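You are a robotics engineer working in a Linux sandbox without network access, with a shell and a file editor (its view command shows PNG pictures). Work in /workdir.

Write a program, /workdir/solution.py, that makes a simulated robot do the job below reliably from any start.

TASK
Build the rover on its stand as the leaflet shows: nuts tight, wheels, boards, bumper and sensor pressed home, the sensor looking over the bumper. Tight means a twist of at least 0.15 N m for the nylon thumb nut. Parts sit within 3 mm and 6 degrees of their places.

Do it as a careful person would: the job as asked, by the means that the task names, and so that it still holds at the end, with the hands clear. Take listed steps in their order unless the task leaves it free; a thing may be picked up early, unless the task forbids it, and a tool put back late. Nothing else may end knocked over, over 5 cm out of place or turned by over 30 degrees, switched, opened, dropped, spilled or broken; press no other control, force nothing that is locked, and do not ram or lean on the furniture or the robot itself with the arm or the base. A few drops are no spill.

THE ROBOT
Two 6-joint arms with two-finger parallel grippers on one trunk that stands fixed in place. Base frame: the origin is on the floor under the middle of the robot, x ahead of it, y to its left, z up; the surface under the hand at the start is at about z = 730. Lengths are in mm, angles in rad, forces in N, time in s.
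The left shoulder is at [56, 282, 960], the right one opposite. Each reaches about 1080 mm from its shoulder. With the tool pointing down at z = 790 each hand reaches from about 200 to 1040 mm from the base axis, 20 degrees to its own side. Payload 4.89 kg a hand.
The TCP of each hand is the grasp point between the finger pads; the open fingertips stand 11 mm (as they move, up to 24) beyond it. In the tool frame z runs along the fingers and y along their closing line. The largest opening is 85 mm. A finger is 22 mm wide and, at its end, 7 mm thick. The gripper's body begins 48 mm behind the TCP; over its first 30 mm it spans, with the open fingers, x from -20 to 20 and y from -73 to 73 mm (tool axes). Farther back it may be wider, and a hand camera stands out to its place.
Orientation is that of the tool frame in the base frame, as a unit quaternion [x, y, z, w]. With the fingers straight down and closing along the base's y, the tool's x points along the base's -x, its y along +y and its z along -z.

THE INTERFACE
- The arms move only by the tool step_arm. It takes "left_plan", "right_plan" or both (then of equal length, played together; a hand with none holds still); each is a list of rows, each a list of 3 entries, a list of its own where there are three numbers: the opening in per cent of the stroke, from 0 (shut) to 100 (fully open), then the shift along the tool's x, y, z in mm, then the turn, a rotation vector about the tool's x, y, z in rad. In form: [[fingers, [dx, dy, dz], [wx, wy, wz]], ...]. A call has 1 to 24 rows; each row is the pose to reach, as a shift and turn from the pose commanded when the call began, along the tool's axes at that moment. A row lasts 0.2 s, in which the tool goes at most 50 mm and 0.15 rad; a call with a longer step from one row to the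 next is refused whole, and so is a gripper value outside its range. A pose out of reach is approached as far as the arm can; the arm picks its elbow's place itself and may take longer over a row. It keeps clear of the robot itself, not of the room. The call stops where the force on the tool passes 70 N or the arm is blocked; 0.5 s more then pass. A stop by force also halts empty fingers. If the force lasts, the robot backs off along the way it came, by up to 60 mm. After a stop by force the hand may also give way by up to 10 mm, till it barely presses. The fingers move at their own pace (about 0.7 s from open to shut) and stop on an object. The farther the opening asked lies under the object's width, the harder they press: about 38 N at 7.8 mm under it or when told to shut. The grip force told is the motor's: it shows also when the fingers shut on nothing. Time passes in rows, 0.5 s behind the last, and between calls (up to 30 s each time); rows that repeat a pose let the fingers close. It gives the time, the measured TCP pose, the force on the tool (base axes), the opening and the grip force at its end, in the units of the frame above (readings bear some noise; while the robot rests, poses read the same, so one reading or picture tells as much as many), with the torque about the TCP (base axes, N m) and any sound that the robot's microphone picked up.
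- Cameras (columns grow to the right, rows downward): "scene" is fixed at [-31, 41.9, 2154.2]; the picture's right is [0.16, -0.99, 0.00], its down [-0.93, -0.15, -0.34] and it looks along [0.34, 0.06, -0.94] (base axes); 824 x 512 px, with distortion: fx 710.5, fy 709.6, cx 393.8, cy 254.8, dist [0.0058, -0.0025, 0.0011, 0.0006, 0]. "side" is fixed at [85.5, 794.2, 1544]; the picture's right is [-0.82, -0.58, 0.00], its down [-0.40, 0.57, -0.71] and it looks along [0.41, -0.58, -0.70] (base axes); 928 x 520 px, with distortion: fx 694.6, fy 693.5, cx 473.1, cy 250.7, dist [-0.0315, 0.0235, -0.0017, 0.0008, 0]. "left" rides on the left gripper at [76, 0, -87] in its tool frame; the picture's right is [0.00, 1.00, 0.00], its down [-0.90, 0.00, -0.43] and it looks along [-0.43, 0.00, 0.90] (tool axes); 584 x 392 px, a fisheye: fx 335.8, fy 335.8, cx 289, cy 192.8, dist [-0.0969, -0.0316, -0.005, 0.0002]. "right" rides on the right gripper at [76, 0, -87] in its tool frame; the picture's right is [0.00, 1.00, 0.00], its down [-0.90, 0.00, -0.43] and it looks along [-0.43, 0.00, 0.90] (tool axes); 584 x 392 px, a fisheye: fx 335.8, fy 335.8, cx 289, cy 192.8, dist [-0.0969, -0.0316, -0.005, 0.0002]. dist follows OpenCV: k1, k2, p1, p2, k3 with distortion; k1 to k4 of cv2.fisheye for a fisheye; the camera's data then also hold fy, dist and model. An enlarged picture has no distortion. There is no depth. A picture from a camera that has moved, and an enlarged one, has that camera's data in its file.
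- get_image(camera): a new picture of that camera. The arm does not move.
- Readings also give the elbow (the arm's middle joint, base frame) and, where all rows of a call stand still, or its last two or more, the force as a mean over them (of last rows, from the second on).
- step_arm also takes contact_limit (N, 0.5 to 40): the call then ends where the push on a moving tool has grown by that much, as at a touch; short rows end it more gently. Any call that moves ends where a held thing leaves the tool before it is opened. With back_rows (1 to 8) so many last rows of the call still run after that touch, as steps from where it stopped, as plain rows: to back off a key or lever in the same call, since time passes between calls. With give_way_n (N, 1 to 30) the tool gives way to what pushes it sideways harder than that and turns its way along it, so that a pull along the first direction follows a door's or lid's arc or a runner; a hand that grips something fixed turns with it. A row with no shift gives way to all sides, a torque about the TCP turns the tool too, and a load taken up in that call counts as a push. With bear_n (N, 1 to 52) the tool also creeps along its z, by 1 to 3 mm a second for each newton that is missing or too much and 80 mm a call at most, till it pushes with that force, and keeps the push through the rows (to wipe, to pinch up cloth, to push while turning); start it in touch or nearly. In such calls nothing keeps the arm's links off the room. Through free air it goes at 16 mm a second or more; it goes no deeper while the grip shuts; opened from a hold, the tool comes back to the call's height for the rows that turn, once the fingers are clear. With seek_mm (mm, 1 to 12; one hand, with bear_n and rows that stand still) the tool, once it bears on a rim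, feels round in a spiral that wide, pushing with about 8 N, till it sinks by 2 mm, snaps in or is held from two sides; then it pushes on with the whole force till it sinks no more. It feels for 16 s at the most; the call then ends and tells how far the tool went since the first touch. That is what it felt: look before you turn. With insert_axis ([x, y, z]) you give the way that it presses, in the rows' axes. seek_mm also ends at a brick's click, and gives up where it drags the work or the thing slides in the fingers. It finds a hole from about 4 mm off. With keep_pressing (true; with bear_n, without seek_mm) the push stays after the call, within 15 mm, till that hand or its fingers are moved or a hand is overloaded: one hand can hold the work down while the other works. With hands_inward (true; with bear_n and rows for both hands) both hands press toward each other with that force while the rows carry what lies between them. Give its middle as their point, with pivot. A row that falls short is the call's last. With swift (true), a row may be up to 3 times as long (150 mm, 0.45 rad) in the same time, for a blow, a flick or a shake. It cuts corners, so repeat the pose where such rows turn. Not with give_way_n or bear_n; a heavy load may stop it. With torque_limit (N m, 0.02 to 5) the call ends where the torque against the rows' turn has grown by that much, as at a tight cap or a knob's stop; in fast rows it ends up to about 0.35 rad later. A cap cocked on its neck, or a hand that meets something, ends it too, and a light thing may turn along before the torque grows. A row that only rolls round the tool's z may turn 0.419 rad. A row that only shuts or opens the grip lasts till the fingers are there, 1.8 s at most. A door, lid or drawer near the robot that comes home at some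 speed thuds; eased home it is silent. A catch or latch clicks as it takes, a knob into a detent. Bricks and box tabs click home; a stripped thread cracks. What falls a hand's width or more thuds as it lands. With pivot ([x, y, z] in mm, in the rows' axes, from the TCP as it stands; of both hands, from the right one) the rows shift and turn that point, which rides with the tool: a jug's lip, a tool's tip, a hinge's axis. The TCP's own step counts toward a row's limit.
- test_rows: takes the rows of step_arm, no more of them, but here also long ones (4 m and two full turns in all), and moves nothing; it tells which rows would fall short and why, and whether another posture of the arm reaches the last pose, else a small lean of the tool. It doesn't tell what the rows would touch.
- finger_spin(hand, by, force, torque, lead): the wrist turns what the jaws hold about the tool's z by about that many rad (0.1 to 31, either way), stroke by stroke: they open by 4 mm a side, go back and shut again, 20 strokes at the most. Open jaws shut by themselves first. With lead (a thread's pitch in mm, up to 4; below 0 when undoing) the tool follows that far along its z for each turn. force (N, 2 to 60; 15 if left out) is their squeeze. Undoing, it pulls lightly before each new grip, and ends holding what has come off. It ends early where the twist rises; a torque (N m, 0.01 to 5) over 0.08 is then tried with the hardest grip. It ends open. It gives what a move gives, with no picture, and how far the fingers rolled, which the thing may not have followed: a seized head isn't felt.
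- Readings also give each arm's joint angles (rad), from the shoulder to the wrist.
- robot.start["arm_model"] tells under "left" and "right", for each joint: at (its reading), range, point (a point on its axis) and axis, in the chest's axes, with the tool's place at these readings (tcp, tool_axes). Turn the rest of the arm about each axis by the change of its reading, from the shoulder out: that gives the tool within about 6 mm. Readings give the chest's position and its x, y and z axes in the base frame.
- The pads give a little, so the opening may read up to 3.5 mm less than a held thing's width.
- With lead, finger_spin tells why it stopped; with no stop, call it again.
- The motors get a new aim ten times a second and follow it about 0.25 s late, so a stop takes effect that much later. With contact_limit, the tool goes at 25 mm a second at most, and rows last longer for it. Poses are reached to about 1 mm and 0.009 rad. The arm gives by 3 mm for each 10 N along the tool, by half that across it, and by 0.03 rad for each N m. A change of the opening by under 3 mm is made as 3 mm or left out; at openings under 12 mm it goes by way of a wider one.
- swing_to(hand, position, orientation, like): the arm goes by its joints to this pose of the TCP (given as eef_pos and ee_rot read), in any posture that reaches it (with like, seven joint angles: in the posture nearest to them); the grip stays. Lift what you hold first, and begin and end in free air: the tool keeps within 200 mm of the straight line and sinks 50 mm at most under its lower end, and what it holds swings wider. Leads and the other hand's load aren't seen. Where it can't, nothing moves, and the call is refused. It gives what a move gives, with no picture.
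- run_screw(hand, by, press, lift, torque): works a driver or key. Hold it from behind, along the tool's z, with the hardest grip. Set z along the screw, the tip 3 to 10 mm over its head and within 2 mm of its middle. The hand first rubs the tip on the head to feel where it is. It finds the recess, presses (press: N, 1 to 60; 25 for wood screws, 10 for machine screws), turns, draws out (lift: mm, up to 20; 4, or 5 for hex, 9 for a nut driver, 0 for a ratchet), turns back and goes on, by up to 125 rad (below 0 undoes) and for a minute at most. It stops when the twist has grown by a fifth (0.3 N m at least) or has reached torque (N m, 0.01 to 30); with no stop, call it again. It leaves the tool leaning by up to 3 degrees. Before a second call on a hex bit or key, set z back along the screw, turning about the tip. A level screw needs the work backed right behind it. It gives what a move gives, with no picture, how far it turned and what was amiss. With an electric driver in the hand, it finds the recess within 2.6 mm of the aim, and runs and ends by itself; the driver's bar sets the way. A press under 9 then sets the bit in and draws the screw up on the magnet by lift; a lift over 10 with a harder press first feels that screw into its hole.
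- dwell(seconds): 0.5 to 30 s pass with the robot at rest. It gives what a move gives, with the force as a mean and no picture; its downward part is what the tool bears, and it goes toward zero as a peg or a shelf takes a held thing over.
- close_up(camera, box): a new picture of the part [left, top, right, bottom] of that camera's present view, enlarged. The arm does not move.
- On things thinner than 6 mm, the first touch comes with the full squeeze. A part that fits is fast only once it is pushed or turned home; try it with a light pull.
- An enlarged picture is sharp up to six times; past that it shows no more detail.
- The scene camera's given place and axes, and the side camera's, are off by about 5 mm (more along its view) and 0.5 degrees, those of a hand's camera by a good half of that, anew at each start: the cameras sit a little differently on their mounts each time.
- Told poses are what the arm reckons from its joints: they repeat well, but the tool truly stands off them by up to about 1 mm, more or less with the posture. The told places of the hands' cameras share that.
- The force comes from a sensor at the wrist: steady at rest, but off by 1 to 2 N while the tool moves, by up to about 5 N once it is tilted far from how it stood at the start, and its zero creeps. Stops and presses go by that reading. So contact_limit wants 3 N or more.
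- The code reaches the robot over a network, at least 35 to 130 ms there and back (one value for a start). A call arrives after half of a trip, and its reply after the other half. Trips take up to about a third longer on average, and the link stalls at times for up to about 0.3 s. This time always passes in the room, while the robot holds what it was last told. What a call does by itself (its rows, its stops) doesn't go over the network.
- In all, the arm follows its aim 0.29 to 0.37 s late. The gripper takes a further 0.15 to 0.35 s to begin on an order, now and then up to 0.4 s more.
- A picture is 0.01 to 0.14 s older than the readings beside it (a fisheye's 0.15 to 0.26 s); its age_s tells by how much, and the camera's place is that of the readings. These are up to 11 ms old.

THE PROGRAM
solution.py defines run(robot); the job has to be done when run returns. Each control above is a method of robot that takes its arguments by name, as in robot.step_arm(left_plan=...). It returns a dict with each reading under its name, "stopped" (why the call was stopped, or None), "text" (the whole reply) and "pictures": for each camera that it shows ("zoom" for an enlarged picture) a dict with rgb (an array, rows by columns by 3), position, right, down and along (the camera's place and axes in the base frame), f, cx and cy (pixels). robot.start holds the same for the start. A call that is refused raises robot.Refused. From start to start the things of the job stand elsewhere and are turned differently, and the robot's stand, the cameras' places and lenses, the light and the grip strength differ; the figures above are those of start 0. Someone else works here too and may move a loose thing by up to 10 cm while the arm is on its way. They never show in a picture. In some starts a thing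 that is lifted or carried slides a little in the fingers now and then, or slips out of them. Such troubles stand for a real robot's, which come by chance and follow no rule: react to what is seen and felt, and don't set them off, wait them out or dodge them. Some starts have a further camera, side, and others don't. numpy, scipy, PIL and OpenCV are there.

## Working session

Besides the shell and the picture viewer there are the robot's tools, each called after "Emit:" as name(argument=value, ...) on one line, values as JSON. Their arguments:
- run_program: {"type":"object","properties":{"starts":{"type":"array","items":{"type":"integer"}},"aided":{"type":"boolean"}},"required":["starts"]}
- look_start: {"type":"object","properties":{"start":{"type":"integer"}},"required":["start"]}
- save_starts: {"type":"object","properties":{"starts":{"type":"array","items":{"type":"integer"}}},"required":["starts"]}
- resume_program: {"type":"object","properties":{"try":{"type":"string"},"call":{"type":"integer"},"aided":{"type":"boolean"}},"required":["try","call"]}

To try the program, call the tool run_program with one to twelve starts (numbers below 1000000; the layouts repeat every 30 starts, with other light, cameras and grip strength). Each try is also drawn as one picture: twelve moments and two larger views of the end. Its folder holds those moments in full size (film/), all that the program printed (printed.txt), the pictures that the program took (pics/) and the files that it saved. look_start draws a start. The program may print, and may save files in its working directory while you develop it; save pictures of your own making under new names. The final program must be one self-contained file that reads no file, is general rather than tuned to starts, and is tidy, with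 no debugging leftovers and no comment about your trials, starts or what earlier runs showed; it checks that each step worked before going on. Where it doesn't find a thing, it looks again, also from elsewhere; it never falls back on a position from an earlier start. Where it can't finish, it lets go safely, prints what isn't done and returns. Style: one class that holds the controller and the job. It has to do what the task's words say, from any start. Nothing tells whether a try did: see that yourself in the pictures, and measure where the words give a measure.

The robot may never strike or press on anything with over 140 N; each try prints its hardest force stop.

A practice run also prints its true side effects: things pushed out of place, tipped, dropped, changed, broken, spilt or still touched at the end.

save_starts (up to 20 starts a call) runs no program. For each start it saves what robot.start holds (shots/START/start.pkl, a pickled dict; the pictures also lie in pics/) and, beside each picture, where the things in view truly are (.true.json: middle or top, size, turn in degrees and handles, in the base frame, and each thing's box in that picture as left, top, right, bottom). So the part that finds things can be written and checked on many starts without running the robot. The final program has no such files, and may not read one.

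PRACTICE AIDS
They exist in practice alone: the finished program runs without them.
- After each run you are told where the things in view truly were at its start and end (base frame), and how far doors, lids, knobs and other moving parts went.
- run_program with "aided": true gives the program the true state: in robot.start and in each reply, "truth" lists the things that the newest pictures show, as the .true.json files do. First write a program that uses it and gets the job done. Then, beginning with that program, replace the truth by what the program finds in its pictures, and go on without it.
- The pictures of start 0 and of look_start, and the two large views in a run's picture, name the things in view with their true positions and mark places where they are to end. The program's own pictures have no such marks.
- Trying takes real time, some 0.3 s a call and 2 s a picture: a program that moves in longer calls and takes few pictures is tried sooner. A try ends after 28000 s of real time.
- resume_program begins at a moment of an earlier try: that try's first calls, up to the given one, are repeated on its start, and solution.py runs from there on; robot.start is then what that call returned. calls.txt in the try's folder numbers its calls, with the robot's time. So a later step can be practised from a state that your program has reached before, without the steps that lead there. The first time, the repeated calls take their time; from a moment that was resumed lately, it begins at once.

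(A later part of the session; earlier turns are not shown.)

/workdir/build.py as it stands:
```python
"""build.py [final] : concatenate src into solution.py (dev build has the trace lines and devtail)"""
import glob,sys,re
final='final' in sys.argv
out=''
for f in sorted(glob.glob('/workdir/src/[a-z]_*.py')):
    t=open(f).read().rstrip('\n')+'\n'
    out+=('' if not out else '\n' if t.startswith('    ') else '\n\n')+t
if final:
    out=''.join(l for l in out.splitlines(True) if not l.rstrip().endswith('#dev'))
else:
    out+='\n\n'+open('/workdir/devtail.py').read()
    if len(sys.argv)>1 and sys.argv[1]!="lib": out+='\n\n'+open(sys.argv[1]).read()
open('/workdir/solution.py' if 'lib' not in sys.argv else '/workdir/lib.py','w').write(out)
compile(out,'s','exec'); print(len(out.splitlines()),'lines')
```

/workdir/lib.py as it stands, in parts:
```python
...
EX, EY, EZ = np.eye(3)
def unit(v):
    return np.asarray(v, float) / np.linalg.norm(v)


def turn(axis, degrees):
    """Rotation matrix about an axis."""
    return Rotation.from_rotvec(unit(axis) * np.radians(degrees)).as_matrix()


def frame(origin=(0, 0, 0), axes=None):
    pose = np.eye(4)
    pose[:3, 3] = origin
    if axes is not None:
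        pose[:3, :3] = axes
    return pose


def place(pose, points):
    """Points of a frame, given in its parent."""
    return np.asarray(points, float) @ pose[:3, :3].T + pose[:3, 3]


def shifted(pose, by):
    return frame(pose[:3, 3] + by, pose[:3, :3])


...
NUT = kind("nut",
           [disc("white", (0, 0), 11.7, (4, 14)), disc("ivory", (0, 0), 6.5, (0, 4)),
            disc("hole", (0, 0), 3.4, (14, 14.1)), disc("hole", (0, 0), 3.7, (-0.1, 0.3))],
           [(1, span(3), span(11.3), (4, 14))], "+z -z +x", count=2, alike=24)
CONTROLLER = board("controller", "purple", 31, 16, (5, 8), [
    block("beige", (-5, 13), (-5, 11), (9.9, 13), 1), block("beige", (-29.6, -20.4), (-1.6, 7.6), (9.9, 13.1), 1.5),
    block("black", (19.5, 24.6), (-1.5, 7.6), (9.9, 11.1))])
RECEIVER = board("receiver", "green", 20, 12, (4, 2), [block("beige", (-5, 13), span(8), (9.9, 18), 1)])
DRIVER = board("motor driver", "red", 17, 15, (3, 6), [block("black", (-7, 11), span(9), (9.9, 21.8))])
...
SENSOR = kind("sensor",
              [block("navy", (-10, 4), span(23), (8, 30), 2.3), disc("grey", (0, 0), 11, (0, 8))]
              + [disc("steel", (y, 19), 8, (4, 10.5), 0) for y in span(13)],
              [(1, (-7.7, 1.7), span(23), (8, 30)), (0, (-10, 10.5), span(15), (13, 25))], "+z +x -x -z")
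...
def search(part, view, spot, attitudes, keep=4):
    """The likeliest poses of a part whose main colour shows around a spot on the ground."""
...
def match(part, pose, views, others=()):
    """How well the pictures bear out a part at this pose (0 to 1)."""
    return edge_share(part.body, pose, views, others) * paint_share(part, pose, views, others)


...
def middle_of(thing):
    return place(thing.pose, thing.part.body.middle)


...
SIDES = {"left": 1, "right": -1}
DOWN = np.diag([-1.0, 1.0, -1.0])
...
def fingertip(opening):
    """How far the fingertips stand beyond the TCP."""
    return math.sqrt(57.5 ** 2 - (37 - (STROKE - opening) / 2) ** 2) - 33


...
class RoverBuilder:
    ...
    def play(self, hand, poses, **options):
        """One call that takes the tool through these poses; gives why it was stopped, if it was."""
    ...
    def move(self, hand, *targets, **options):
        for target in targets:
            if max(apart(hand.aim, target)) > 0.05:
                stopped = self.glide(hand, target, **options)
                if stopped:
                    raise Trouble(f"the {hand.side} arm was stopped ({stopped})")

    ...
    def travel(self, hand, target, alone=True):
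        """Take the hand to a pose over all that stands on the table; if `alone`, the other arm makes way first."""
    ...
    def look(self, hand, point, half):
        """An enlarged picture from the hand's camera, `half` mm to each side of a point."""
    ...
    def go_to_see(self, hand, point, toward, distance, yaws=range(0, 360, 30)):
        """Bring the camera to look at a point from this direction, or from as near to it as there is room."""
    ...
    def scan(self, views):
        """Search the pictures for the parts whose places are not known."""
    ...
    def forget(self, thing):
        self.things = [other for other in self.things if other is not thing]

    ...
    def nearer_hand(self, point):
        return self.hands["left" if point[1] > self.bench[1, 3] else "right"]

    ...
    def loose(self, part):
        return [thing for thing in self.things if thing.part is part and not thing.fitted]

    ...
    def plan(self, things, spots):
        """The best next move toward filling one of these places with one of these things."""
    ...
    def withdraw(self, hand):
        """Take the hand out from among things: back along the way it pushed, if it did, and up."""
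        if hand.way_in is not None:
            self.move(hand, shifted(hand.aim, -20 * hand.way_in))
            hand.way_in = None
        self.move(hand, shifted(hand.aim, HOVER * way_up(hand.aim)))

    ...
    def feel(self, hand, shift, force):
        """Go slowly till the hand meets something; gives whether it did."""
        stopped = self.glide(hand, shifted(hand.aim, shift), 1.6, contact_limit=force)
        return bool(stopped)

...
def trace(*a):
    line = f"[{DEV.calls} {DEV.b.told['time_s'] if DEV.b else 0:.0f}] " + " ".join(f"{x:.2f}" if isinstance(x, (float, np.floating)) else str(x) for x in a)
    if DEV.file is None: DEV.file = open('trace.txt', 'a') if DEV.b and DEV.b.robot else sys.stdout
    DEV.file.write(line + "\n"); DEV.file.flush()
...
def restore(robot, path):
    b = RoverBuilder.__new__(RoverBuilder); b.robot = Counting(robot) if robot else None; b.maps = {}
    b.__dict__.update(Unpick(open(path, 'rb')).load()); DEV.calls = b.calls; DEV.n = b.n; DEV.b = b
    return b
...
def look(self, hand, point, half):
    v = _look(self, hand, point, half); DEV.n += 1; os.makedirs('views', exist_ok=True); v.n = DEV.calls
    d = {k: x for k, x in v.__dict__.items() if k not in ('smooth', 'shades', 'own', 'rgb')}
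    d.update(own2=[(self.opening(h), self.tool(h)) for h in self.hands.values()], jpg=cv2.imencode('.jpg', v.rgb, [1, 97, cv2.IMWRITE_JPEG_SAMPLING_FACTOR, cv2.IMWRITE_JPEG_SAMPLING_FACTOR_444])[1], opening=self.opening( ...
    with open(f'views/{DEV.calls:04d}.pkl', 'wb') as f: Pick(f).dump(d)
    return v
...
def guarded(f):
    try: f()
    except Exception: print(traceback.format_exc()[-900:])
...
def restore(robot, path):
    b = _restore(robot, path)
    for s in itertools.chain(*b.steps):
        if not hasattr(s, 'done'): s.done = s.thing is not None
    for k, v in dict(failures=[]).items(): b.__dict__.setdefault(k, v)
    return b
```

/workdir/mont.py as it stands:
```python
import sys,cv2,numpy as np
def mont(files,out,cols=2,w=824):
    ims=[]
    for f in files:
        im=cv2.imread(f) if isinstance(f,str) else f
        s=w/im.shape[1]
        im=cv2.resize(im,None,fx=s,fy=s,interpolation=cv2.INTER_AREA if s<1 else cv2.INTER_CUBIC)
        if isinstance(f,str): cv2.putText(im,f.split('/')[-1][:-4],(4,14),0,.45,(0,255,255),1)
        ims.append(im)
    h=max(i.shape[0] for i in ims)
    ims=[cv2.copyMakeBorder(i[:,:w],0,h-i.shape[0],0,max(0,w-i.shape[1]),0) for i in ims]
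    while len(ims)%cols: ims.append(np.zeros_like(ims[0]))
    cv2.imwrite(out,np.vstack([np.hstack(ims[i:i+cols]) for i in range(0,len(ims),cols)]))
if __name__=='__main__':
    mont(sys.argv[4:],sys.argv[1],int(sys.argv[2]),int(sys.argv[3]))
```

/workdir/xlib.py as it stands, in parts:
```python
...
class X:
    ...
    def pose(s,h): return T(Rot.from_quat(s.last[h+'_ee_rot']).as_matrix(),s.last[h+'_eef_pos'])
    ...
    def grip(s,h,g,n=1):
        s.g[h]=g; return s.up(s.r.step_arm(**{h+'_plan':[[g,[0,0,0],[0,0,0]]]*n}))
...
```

```bash
cd /workdir; cat > t12.py <<'E'
import glob,re,numpy as np
for f in sorted(glob.glob('runs/0[12]*/trace.txt')):
    if int(f[5:8])<16: continue
    L=open(f).read().splitlines(); plan=None; grip=None; rover=None
    for i,l in enumerate(L):
        m=re.match(r'\[(\d+) (\d+)\] PLAN (.*?) (left|right).*(spot|shift|pass) \[(.*?)\]',l)
        if m: plan=m
        m=re.match(r'\[(\d+) (\d+)\] gripped',l)
        if m: grip=m
        m=re.match(r'\[(\d+) (\d+)\] TROUBLE .* slipped',l)
        if m and plan:
            fo=[x for x in L[i:i+12] if '] found' in x]
            p=np.array(re.search(r'\[([^\[\]]*)\] up',fo[0]).group(1).split(),float) if fo else np.full(3,np.nan)
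            e=np.array(plan.group(6).split(),float)
            print(f[5:16],plan.group(3),plan.group(5),'calls',int(m.group(1))-int(grip.group(1)),'secs',int(m.group(2))-int(grip.group(2)),'dist to goal',np.round(np.linalg.norm((p-e)[:2])),'z',p[2])
E
python3 t12.py
```

```text
018_start16 nut spot calls 4 secs 8 dist to goal nan z nan
018_start16 nut spot calls 4 secs 7 dist to goal nan z nan
018_start18 motor spot calls 3 secs 8 dist to goal nan z nan
018_start18 servo shift calls 4 secs 9 dist to goal nan z nan
025_start28 wheel spot calls 4 secs 10 dist to goal 116.0 z 754.79
025_start28 wheel spot calls 4 secs 10 dist to goal 72.0 z 756.5
025_start30 controller spot calls 3 secs 5 dist to goal 336.0 z 747.92
025_start30 controller shift calls 5 secs 8 dist to goal 6.0 z 747.92
```

```bash
cd /workdir; cat > x7.py <<'E'
def run(robot):
    b = restore(robot, '/workdir/runs/019_start20/ck/0432.pkl')
    def go():
        for part, force, lean in ((NUT, 3, 0), (CONTROLLER, 3, 0), (DRIVER, 6, 0), (SENSOR, 3, 0), (RECEIVER, 3, 30)):
            thing = b.loose(part)[0]; m = middle_of(thing); hand = b.nearer_hand(m)
            top = place(thing.pose, part.body.hull)[:, 2].max()
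            d = unit((b.bench[:3, 3] + 200 * EY * SIDES[hand.side] - m) * [1, 1, 0])
            axes = turn(np.cross(EZ, d), lean) @ turn(EZ, np.degrees(np.arctan2(d[1], d[0])) % 180 - 90) @ DOWN
            tips = frame(np.r_[m[:2], top] - axes[:, 2] * fingertip(0), axes)
            hand.fingers = 0.0
            b.travel(hand, shifted(tips, 40 * EZ)); b.move(hand, shifted(tips, 10 * EZ))
            b.feel(hand, -16 * EZ, 3)
            r = b.play(hand, [shifted(hand.aim, d * s) for s in np.linspace(0, 25, 16)], bear_n=force, insert_axis=(-EZ @ hand.aim[:3, :3]).tolist())
            f = b.told[hand.side + '_ft_force']
            b.withdraw(hand)
            b.go_to_see(hand, m, (-0.25, 0, 1), 290); b.forget(thing); b.scan([b.look(hand, m, 120)])
            near = min(b.loose(part), key=lambda t: np.linalg.norm(middle_of(t) - m))
            print(part.name, force, lean, r, f, 'm', m, 'd', d, 'moved', middle_of(near) - m, near.pose[2, :3])
    guarded(go)
E
python3 build.py x7.py
```

```text
2302 lines
```

Emit:
resume_program(try="019_start20", call=432)

```text
start 20: the program ran to its end; ended at 972 s after 25 calls; force stops 0; side effects: none; picture: runs/026_start20/film.png
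truly, at the start (base frame, mm): battery pack middle [639.0, -153.0, 751.0], turned 113.0 degrees; gear motor middle [589.0, 218.0, 757.0], turned -89.0 degrees; gear motor middle [531.0, 313.0, 754.0], turned -121.0 degrees; gear motor middle [892.0, 307.0, 752.0], turned 119.0 degrees; gear motor middle [629.0, 358.0, 757.0], turned 41.0 degrees; top deck middle [758.0, 190.0, 749.0], turned -92.0 degrees; head servo middle [764.0, 87.0, 758.0], turned 96.0 degrees; rover wheel middle [596.0, -260.0, 751.0], turned -179.0 degrees; rover wheel middle [623.0, -332.0, 751.0], turned -90.0 degrees; rover wheel middle [903.0, -337.0, 740.0], turned 22.0 degrees; rover wheel middle [815.0, -259.0, 751.0], turned 177.0 degrees; nylon thumb nut middle [767.0, 408.0, 741.0], turned 9.0 degrees; nylon thumb nut middle [576.0, 113.0, 748.0], turned 132.0 degrees; drive controller middle [806.0, -335.0, 748.0], turned -90.0 degrees; motor driver board middle [779.0, -125.0, 752.0], turned 179.0 degrees; remote receiver middle [710.0, -294.0, 750.0], turned 73.0 degrees
truly, at the end (base frame, mm): gear motor middle [784.0, -68.0, 785.0], turned 180.0 degrees; gear motor middle [698.0, -68.0, 785.0], turned 0.0 degrees; top deck middle [741.0, -15.0, 805.0], turned -90.0 degrees; head servo middle [617.0, 295.0, 758.0], turned 95.0 degrees; rover wheel middle [678.0, 54.0, 785.0], turned 0.0 degrees; rover wheel middle [677.0, -84.0, 785.0], turned 180.0 degrees; rover wheel middle [805.0, 53.0, 785.0], turned 0.0 degrees; rover wheel middle [805.0, -85.0, 785.0], turned 0.0 degrees; nylon thumb nut middle [765.0, 396.0, 739.0], turned 31.0 degrees; nylon thumb nut middle [576.0, 113.0, 748.0], turned 132.0 degrees; drive controller middle [805.0, -333.0, 748.0], turned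 -89.0 degrees; motor driver board middle [652.0, -190.0, 753.0], turned 26.0 degrees; remote receiver middle [710.0, -294.0, 750.0], turned 73.0 degrees; distance sensor middle [705.0, -232.0, 756.0], turned -164.0 degrees; front bumper middle [576.0, -15.0, 752.0], turned -90.0 degrees; rover chassis middle [733.0, -15.0, 791.0], turned -90.0 degrees
nut 3 0 None [0.0, -0.2, 0.0] m [766.84 409.69 741.85] d [-0.13 -0.99  0.  ] moved [ -0.15 -12.3   -4.31] [ 0.39 -0.3   0.87]
controller 3 0 None [1.3, -0.2, 3.6] m [ 805.26 -333.85  747.72] d [-0.49  0.87  0.  ] moved [-0.61  1.91  0.  ] [0. 0. 1.]
Traceback (most recent call last):
  File "solution.py", line 2266, in guarded
    try: f()
         ~^^
  File "solution.py", line 2300, in go
    near = min(b.loose(part), key=lambda t: np.linalg.norm(middle_of(t) - m))
ValueError: min() iterable argument is empty
```

```bash
cd /workdir; ls runs/026_start20/views; python3 sv.py 026_start20 440-470 3 500
```

```text
0440.pkl
0449.pkl
0457.pkl
```

View /workdir/v/a.png

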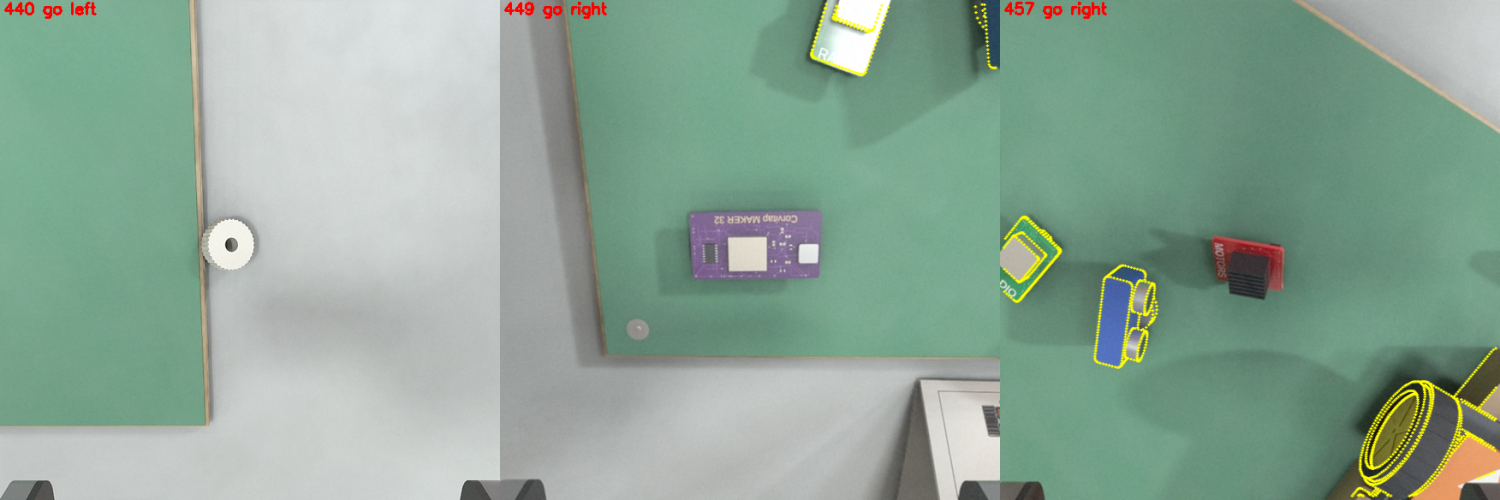

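```bash
cd /workdir && wc -l src/* && cat ed.py && cat build.py
```

```text
   176 src/a_geom.py
   120 src/b_parts.py
   182 src/c_edges.py
   246 src/d_find.py
   104 src/e_arm.py
   142 src/f_grasp.py
   199 src/g_arms.py
   173 src/h_look.py
   207 src/i_scan.py
   139 src/j_plan.py
   377 src/k_handle.py
   133 src/l_job.py
  2198 total
import re,glob
def sub(f,a,b,n=1):
    p=glob.glob(f'/workdir/src/{f}*.py')[0]; t=open(p).read()
    assert t.count(a)>=1,(f,a[:60]); assert n==0 or t.count(a)==n,(f,a[:60],t.count(a))
    open(p,'w').write(t.replace(a,b))
def method(f,name,new):
    """replace a whole def (method or function) by new text"""
    p=glob.glob(f'/workdir/src/{f}*.py')[0]; t=open(p).read()
    m=re.search(r'^( *)def '+name+r'\(',t,re.M); ind=m.group(1)
    e=re.search(r'\n+(?= {0,%d}\S)'%len(ind),t[m.end():])
    end=m.end()+e.start() if e else len(t.rstrip('\n'))
    new=new.strip('\n')
    open(p,'w').write(t[:m.start()]+new+t[end:] if new else t[:m.start()].rstrip('\n')+t[end:])
"""build.py [final] : concatenate src into solution.py (dev build has the trace lines and devtail)"""
import glob,sys,re
final='final' in sys.argv
out=''
for f in sorted(glob.glob('/workdir/src/[a-z]_*.py')):
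    t=open(f).read().rstrip('\n')+'\n'
    out+=('' if not out else '\n' if t.startswith('    ') else '\n\n')+t
if final:
    out=''.join(l for l in out.splitlines(True) if not l.rstrip().endswith('#dev'))
else:
    out+='\n\n'+open('/workdir/devtail.py').read()
    if len(sys.argv)>1 and sys.argv[1]!="lib": out+='\n\n'+open(sys.argv[1]).read()
open('/workdir/solution.py' if 'lib' not in sys.argv else '/workdir/lib.py','w').write(out)
compile(out,'s','exec'); print(len(out.splitlines()),'lines')
```

```bash
cd /workdir && cat src/a_*.py src/b_*.py
```

```text
import contextlib
import functools
import itertools
import math
from types import SimpleNamespace as Record

import cv2
import numpy as np
from numpy.linalg import inv as inverse
from scipy.ndimage import binary_fill_holes
from scipy.optimize import least_squares
from scipy.spatial import ConvexHull, cKDTree
from scipy.spatial.transform import Rotation

# ---------------------------------------------------------------- frames

EX, EY, EZ = np.eye(3)


def unit(v):
    return np.asarray(v, float) / np.linalg.norm(v)


def turn(axis, degrees):
    """Rotation matrix about an axis."""
    return Rotation.from_rotvec(unit(axis) * np.radians(degrees)).as_matrix()


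def frame(origin=(0, 0, 0), axes=None):
    pose = np.eye(4)
    pose[:3, 3] = origin
    if axes is not None:
        pose[:3, :3] = axes
    return pose


def place(pose, points):
    """Points of a frame, given in its parent."""
    return np.asarray(points, float) @ pose[:3, :3].T + pose[:3, 3]


def shifted(pose, by):
    return frame(pose[:3, 3] + by, pose[:3, :3])


def nudged(pose, step):
    """The pose shifted by step[:3] and turned about its origin by step[3:]."""
    return frame(pose[:3, 3] + step[:3], Rotation.from_rotvec(step[3:]).as_matrix() @ pose[:3, :3])


def step_between(start, end):
    """The step for which nudged(start, step) is end."""
    spin = Rotation.from_matrix(end[:3, :3] @ start[:3, :3].T).as_rotvec()
    return np.r_[end[:3, 3] - start[:3, 3], spin]


def apart(start, end):
    """Distance in mm and angle in degrees between two poses."""
    step = step_between(start, end)
    return np.linalg.norm(step[:3]), np.degrees(np.linalg.norm(step[3:]))


def angle(a, b):
    return np.degrees(np.arccos(np.clip(unit(a) @ unit(b), -1, 1)))


def aligning(a, b):
    """The smallest rotation that takes direction a to direction b."""
    axis = np.cross(a, b)
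    if np.linalg.norm(axis) < 1e-9:
        axis = np.cross(a, np.eye(3)[np.argmin(np.abs(a))])
    return turn(axis, angle(a, b))


# ---------------------------------------------------------------- solids

def prism(colour, outline, ends, axis=2):
    """A convex outline, in the two axes that follow `axis`, drawn out along it."""
    outline = np.asarray(outline, float)
    after = np.roll(outline, -1, 0)
    if np.sum(outline[:, 0] * after[:, 1] - outline[:, 1] * after[:, 0]) < 0:
        outline = outline[::-1]
    rings = [np.c_[np.full(len(outline), end), outline] for end in sorted(ends)]
    return colour, np.roll(rings, axis, 2)


def block(colour, x, y, z, corner=0.0, axis=2):
    """A box between these limits, its edges along `axis` rounded."""
    ends, u, v = np.sort(np.roll([x, y, z], -axis, 0))
    outline = []
    for quarter, (i, j) in enumerate([(1, 1), (0, 1), (0, 0), (1, 0)]):
        middle = np.array([u[i] + corner * (1 - 2 * i), v[j] + corner * (1 - 2 * j)])
        for a in np.radians(90 * quarter + np.linspace(0, 90, 5 if corner else 1)):
            outline.append(middle + corner * np.array([np.cos(a), np.sin(a)]))
    return prism(colour, outline, ends, axis)


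def disc(colour, middle, radius, ends, axis=2):
    a = np.linspace(0, 2 * np.pi, 32, endpoint=False)
    return prism(colour, middle + radius * np.c_[np.cos(a), np.sin(a)], ends, axis)


def solid(prisms, spacing=1.5):
    """A body of prisms, with their faces as planes and with points along their edges."""
    normals, offsets, first, edges = [], [], [], []
    for index, (_, (low, high)) in enumerate(prisms):
        n, base, up = len(low), len(normals), unit(high[0] - low[0])
        sides = [unit(np.cross(low[(i + 1) % n] - low[i], up)) for i in range(n)]
        first.append(base)
        normals += sides + [-up, up]
        offsets += [s @ p for s, p in zip(sides, low)] + [-up @ low[0], up @ high[0]]
        thick = (high[0] - low[0]) @ up > 0.3
        for i in range(n):
            j = (i + 1) % n
            edges.append((high[i], high[j], base + i, base + n + 1, index))
            if thick:
                edges.append((low[i], low[j], base + i, base + n, index))
                edges.append((low[j], high[j], base + i, base + j, index))
    starts, stops, face_a, face_b, owner = (np.array(column) for column in zip(*edges))
    body = Record(prisms=prisms, normals=np.array(normals), offsets=np.array(offsets), first=np.array(first),
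                  colours=np.array([colour for colour, _ in prisms]), starts=starts, stops=stops,
                  corners=np.vstack([rings.reshape(-1, 3) for _, rings in prisms]))
    lengths = np.linalg.norm(stops - starts, axis=1)
    counts = np.maximum(1, np.round(lengths / spacing)).astype(int)
    edge = np.repeat(np.arange(len(edges)), counts)
    share = np.concatenate([(np.arange(n) + 0.5) / n for n in counts])
    points = starts[edge] + share[:, None] * (stops - starts)[edge]

    # Edges buried in a neighbour, or flush with one of the same colour, don't show.
    a, b = 0.2 * body.normals[face_a[edge]], 0.2 * body.normals[face_b[edge]]
    sharp = np.sum(a * b, 1) < 0.035
    beyond, past_a, past_b = (plane_gaps(body, points + side) < 0 for side in (a + b, a - b, b - a))
    alike = body.colours[owner[edge], None] == body.colours
    buried = beyond.any(1) & (past_a.any(1) & past_b.any(1) | ~sharp)
    flush = sharp & ~beyond.any(1) & ((past_a | past_b) & alike).any(1)
    keep = ~buried & ~flush
    body.edge, body.share, body.points, body.sharp = edge[keep], share[keep], points[keep], sharp[keep]
    body.face_a, body.face_b, body.owner = face_a[body.edge], face_b[body.edge], owner[body.edge]
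    body.tangents = ((stops - starts) / lengths[:, None])[body.edge]
    body.stretch = (lengths / counts)[body.edge]
    body.low, body.high = body.corners.min(0), body.corners.max(0)
    body.hull = body.corners[ConvexHull(body.corners).vertices]
    body.middle = (body.low + body.high) / 2
    body.radius = np.linalg.norm(body.corners - body.middle, axis=1).max()
    return body


def plane_gaps(body, points):
    """How far each point lies outside each prism (negative inside)."""
    return np.maximum.reduceat(points @ body.normals.T - body.offsets, body.first, axis=1)


def cast(body, eye, points):
    """Where rays from the eye through the points meet the body (1 is at the point), and which prism."""
    slope = ((points - eye) @ body.normals.T).astype(np.float32)
    slope[slope == 0] = 1e-9
    reach = (body.offsets - body.normals @ eye).astype(np.float32) / slope
    enter = np.maximum.reduceat(np.where(slope < 0, reach, -np.inf), body.first, axis=1)
    leave = np.minimum.reduceat(np.where(slope > 0, reach, np.inf), body.first, axis=1)
    enter[(enter > leave) | (enter < 0)] = np.inf
    return enter.min(1), enter.argmin(1)


def surface(prisms, spacing):
    """Points all over the faces of the prisms."""
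    def shares(length):
        return np.linspace(0, 1, int(np.ceil(length / spacing)) + 1)[:, None, None]

    points = []
    for _, (low, high) in prisms:
        rim = np.vstack([p + shares(np.linalg.norm(q - p))[:-1, 0] * (q - p) for p, q in zip(low, np.roll(low, -1, 0))])
        up, inward = high[0] - low[0], low.mean(0) - rim
        cap = rim + shares(np.linalg.norm(inward, axis=1).max()) * inward
        points += [rim + shares(np.linalg.norm(up)) * up, cap, cap + up]
    points = np.vstack([p.reshape(-1, 3) for p in points])
    return points[np.unique(np.round(points / (0.7 * spacing)), axis=0, return_index=True)[1]]
# ---------------------------------------------------------------- the kit, in mm

def span(half, middle=0.0):
    return middle - half, middle + half


def wall(colour, axis, length, inner, thick, height):
    """A wall along x or y, bevelled inside at the top; `thick` is signed and points outward."""
    outline = np.array([(inner, 0), (inner + thick, 0), (inner + thick, height),
                        (inner + np.sign(thick), height), (inner, height - 1.1)])
    return prism(colour, outline[:, ::-1] if axis else outline, length, axis)


def pocket(colour, x, half_x, half_y, thick, height):
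    return ([wall(colour, 0, span(half_x + thick, x), s * half_y, s * thick, height) for s in (1, -1)]
            + [wall(colour, 1, span(half_y + thick), x + s * half_x, s * thick, height) for s in (1, -1)])


def ring(colour, inner, outer, ends):
    a = np.linspace(0, 2 * np.pi, 21)
    rays = np.c_[np.cos(a), np.sin(a)]
    return [prism(colour, [inner * p, outer * p, outer * q, inner * q], ends) for p, q in zip(rays, rays[1:])]


def arrow(base, tip, y, half):
    return prism("white", [(base, y - half), (base, y + half), (tip, y)], (0, 0.1))


def board(name, colour, half_x, half_y, pins, parts):
    """A circuit board on two plugs. It is held by its edges or, failing that, by its largest part or a plug."""
    plugs = [block("black", span(2.55, s * (half_x - 5.5)), span(1.27 * n + 0.2), (0, 8.2))
             for s, n in zip((-1, 1), pins)]
    holds = [(1, span(half_x - 2), span(half_y), (8.2, 9.9)), (0, span(half_x), span(half_y - 2), (8.2, 9.9))]
    spares = [(axis, *zip(rings.min((0, 1)), rings.max((0, 1)))) for _, rings in parts[:1] + plugs for axis in (0, 1)]
    prisms = [block(colour, span(half_x), span(half_y), (8.2, 9.9), 1.7)] + parts + plugs
    return kind(name, prisms, holds, "+z -z", spares=spares)


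def chassis_prisms():
    """The chassis on its stand; the origin is on top of the plate, x points to the front."""
    prisms = [block("slate", span(90), span(59), (-2.9, 0), 5.4), block("slate", (90, 106), span(30), (-2.9, 0)),
              block("wood", (-99, 115), span(45), (-STAND_HEIGHT, -2.9), 3.5), arrow(46, 60.3, 0, 8.3)]
    prisms += pocket("slate", 0, 36.6, 19.6, 2.2, 6.2) + pocket("slate", 97, 5.2, 15.2, 1.9, 9)
    for s, far in ((1, 110.3), (-1, -94.3)):
        prisms += [disc("slate", (72 * s, 0), 7.9, (0, 23.8)), disc("steel", (72 * s, 0), 3, (23.8, STUD_TOP)),
                   block("wood", span(20), span(3.6, 63.3 * s), (-2.9, 3), 1.5),
                   block("wood", span(3.6, far), span(20), (-2.9, 3), 1.5)]
        for t in (1, -1):
            across = (33.1 * t, 57.9 * t)
            prisms += [wall("grey", 0, (8.1 * s, 77.9 * s), 35.6 * t, -2.5 * t, 10),
                       wall("grey", 0, (8.1 * s, 57 * s), 55.4 * t, 2.5 * t, 10),
                       wall("grey", 1, across, 10.6 * s, -2.5 * s, 10), wall("grey", 1, across, 75.4 * s, 2.5 * s, 10)]
    return prisms


def deck_prisms():
    sockets = [(-61.5, 31, 2, 2), (-32.5, 31, 2, 4), (-4, 25.5, 8, 2),
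               (-56.5, -30, 2, 6), (-33.5, -30, 2, 3), (-4, -25.5, 5, 2)]
    return ([block("orange", span(86), span(55), (-2.5, 0))] + pocket("orange", 40, 6.2, 11.7, 2.5, 13)
            + [block("black", span(1.27 * nx + 2.12, x), span(1.27 * ny + 2.12, y), (0, 8.2))
               for x, y, nx, ny in sockets]
            + [arrow(62, 80.2, 32 * s, 10.2) for s in (1, -1)]
            + [disc("any", (72 * s, 0), 3.3, (0, 0.1)) for s in (1, -1)])


def kind(name, prisms, holds=(), ups="+z", count=1, alike=1, spares=()):
    """One kind of part.

    holds: (closing axis, x, y, z limits) of boxes whose two faces the pads may take; spares: a second choice.
    ups: which of its axes can point up when it rests.  alike: how many turns about z leave it the same.
    """
    axes = {"x": EX, "y": EY, "z": EZ}
    rests = [aligning(axes[up[1]] * float(up[0] + "1"), EZ) for up in ups.split()]
    turns = [frame(axes=turn(EZ, 360 * k / alike)) for k in range(alike)]
    return Record(name=name, body=solid(prisms), holds=holds, spares=spares, rests=rests, count=count,
                  turns=turns, round=alike > 2, aspects={}, grasps=None)


TABLE, MAT_THICKNESS, STAND_HEIGHT, STUD_TOP = 730.0, 11.0, 32.5, 35.5
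MAT_LOW, MAT_HIGH = np.array([-127.5, -398.5]), np.array([193.5, 398.5])
MAT = solid([block("mat", *zip(MAT_LOW, MAT_HIGH), (-STAND_HEIGHT - MAT_THICKNESS, -STAND_HEIGHT))], 50)
LEAFLET = solid([prism("white", [(-43.5, -137), (221, -292), (221, -330), (-43.5, -330)], span(213), 1)], 50)
CHASSIS = kind("chassis", chassis_prisms())
DECK = kind("deck", deck_prisms(), [(1, (-12, 4), span(30.2), (0, 8.2)), (0, (31.3, 48.7), span(14.2), (0, 13))])
BATTERY = kind("battery",
               [block("blue", span(36), span(19), (1.6, 19.7)), block("blue", span(34.7), span(17.7), (0, 1.6)),
                block("white", span(22), span(15), (19.7, 19.8))],
               [(1, span(36), span(19), (1.6, 19.7)), (0, span(36), span(19), (1.6, 19.7))], "+z -z +y -y", alike=2)
MOTOR = kind("motor",
             [block("teal", (-5, 32), span(11), (0, 19), 2.7), block("steel", (-26, -5), span(10), (0.9, 18.1), 6.2, 0),
              block("black", (-32, -26), span(11), (0, 19), 2.7), disc("white", (21, 0), 4.2, (19, 22.6)),
              disc("white", (21, 0), 2.7, (22.6, 32.7))] + [disc("steel", (1, y), 1.6, (19, 19.1)) for y in span(7.5)],
             [(0, span(32), span(8.5), (0, 19)), (1, (-5, 29), span(11), (0, 19)), (2, (-5, 16), span(11), (0, 19))],
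             "+z +y -y", count=4)
WHEEL = kind("wheel",
             [disc("yellow", (0, 0), 21, (16.6, 16.7)), disc("yellow", (0, 0), 20.6, (-0.1, 0.3)),
              disc("black", (0, 0), 27.8, (2.3, 16.6)), disc("black", (0, 0), 26.1, (0, 2.3)),
              disc("hole", (0, 0), 3.1, (-0.2, 0.3))] + ring("black", 21.1, 26.2, (16.6, 19.7)),
             [(1, span(3), span(27.4), (2.3, 17.1))], "+z -z +x", count=4, alike=24)
NUT = kind("nut",
           [disc("white", (0, 0), 11.7, (4, 14)), disc("ivory", (0, 0), 6.5, (0, 4)),
            disc("hole", (0, 0), 3.4, (14, 14.1)), disc("hole", (0, 0), 3.7, (-0.1, 0.3))],
           [(1, span(3), span(11.3), (4, 14))], "+z -z +x", count=2, alike=24)
CONTROLLER = board("controller", "purple", 31, 16, (5, 8), [
    block("beige", (-5, 13), (-5, 11), (9.9, 13), 1), block("beige", (-29.6, -20.4), (-1.6, 7.6), (9.9, 13.1), 1.5),
    block("black", (19.5, 24.6), (-1.5, 7.6), (9.9, 11.1))])
RECEIVER = board("receiver", "green", 20, 12, (4, 2), [block("beige", (-5, 13), span(8), (9.9, 18), 1)])
DRIVER = board("motor driver", "red", 17, 15, (3, 6), [block("black", (-7, 11), span(9), (9.9, 21.8))])
SERVO = kind("servo",
             [block("moss", span(11.5), span(6), (0, 24)), disc("moss", (0, 0), 5.8, (24, 27.6)),
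              disc("steel", (0, 0), 2.4, (27.6, 34.7)), block("white", span(10), (5.7, 6.1), (13.9, 23))],
             [(1, span(11.5), span(6), (0, 24)), (0, span(11.5), span(6), (0, 24))], "+z +y -y +x -x")
SENSOR = kind("sensor",
              [block("navy", (-10, 4), span(23), (8, 30), 2.3), disc("grey", (0, 0), 11, (0, 8))]
              + [disc("steel", (y, 19), 8, (4, 10.5), 0) for y in span(13)],
              [(1, (-7.7, 1.7), span(23), (8, 30)), (0, (-10, 10.5), span(15), (13, 25))], "+z +x -x -z")
BUMPER = kind("bumper",
              [block("yellow", span(5.1), span(47.8), (9.3, 21.3), 4.3), block("black", span(5), span(15), (0, 9.3))],
              [(0, span(5.1), span(40), (9.3, 21.3)), (2, span(5.1), span(43), (9.3, 21.3))], "+z +x -z", alike=2)
LOOSE = [DECK, BATTERY, WHEEL, BUMPER, MOTOR, CONTROLLER, DRIVER, SENSOR, RECEIVER, SERVO, NUT]
```

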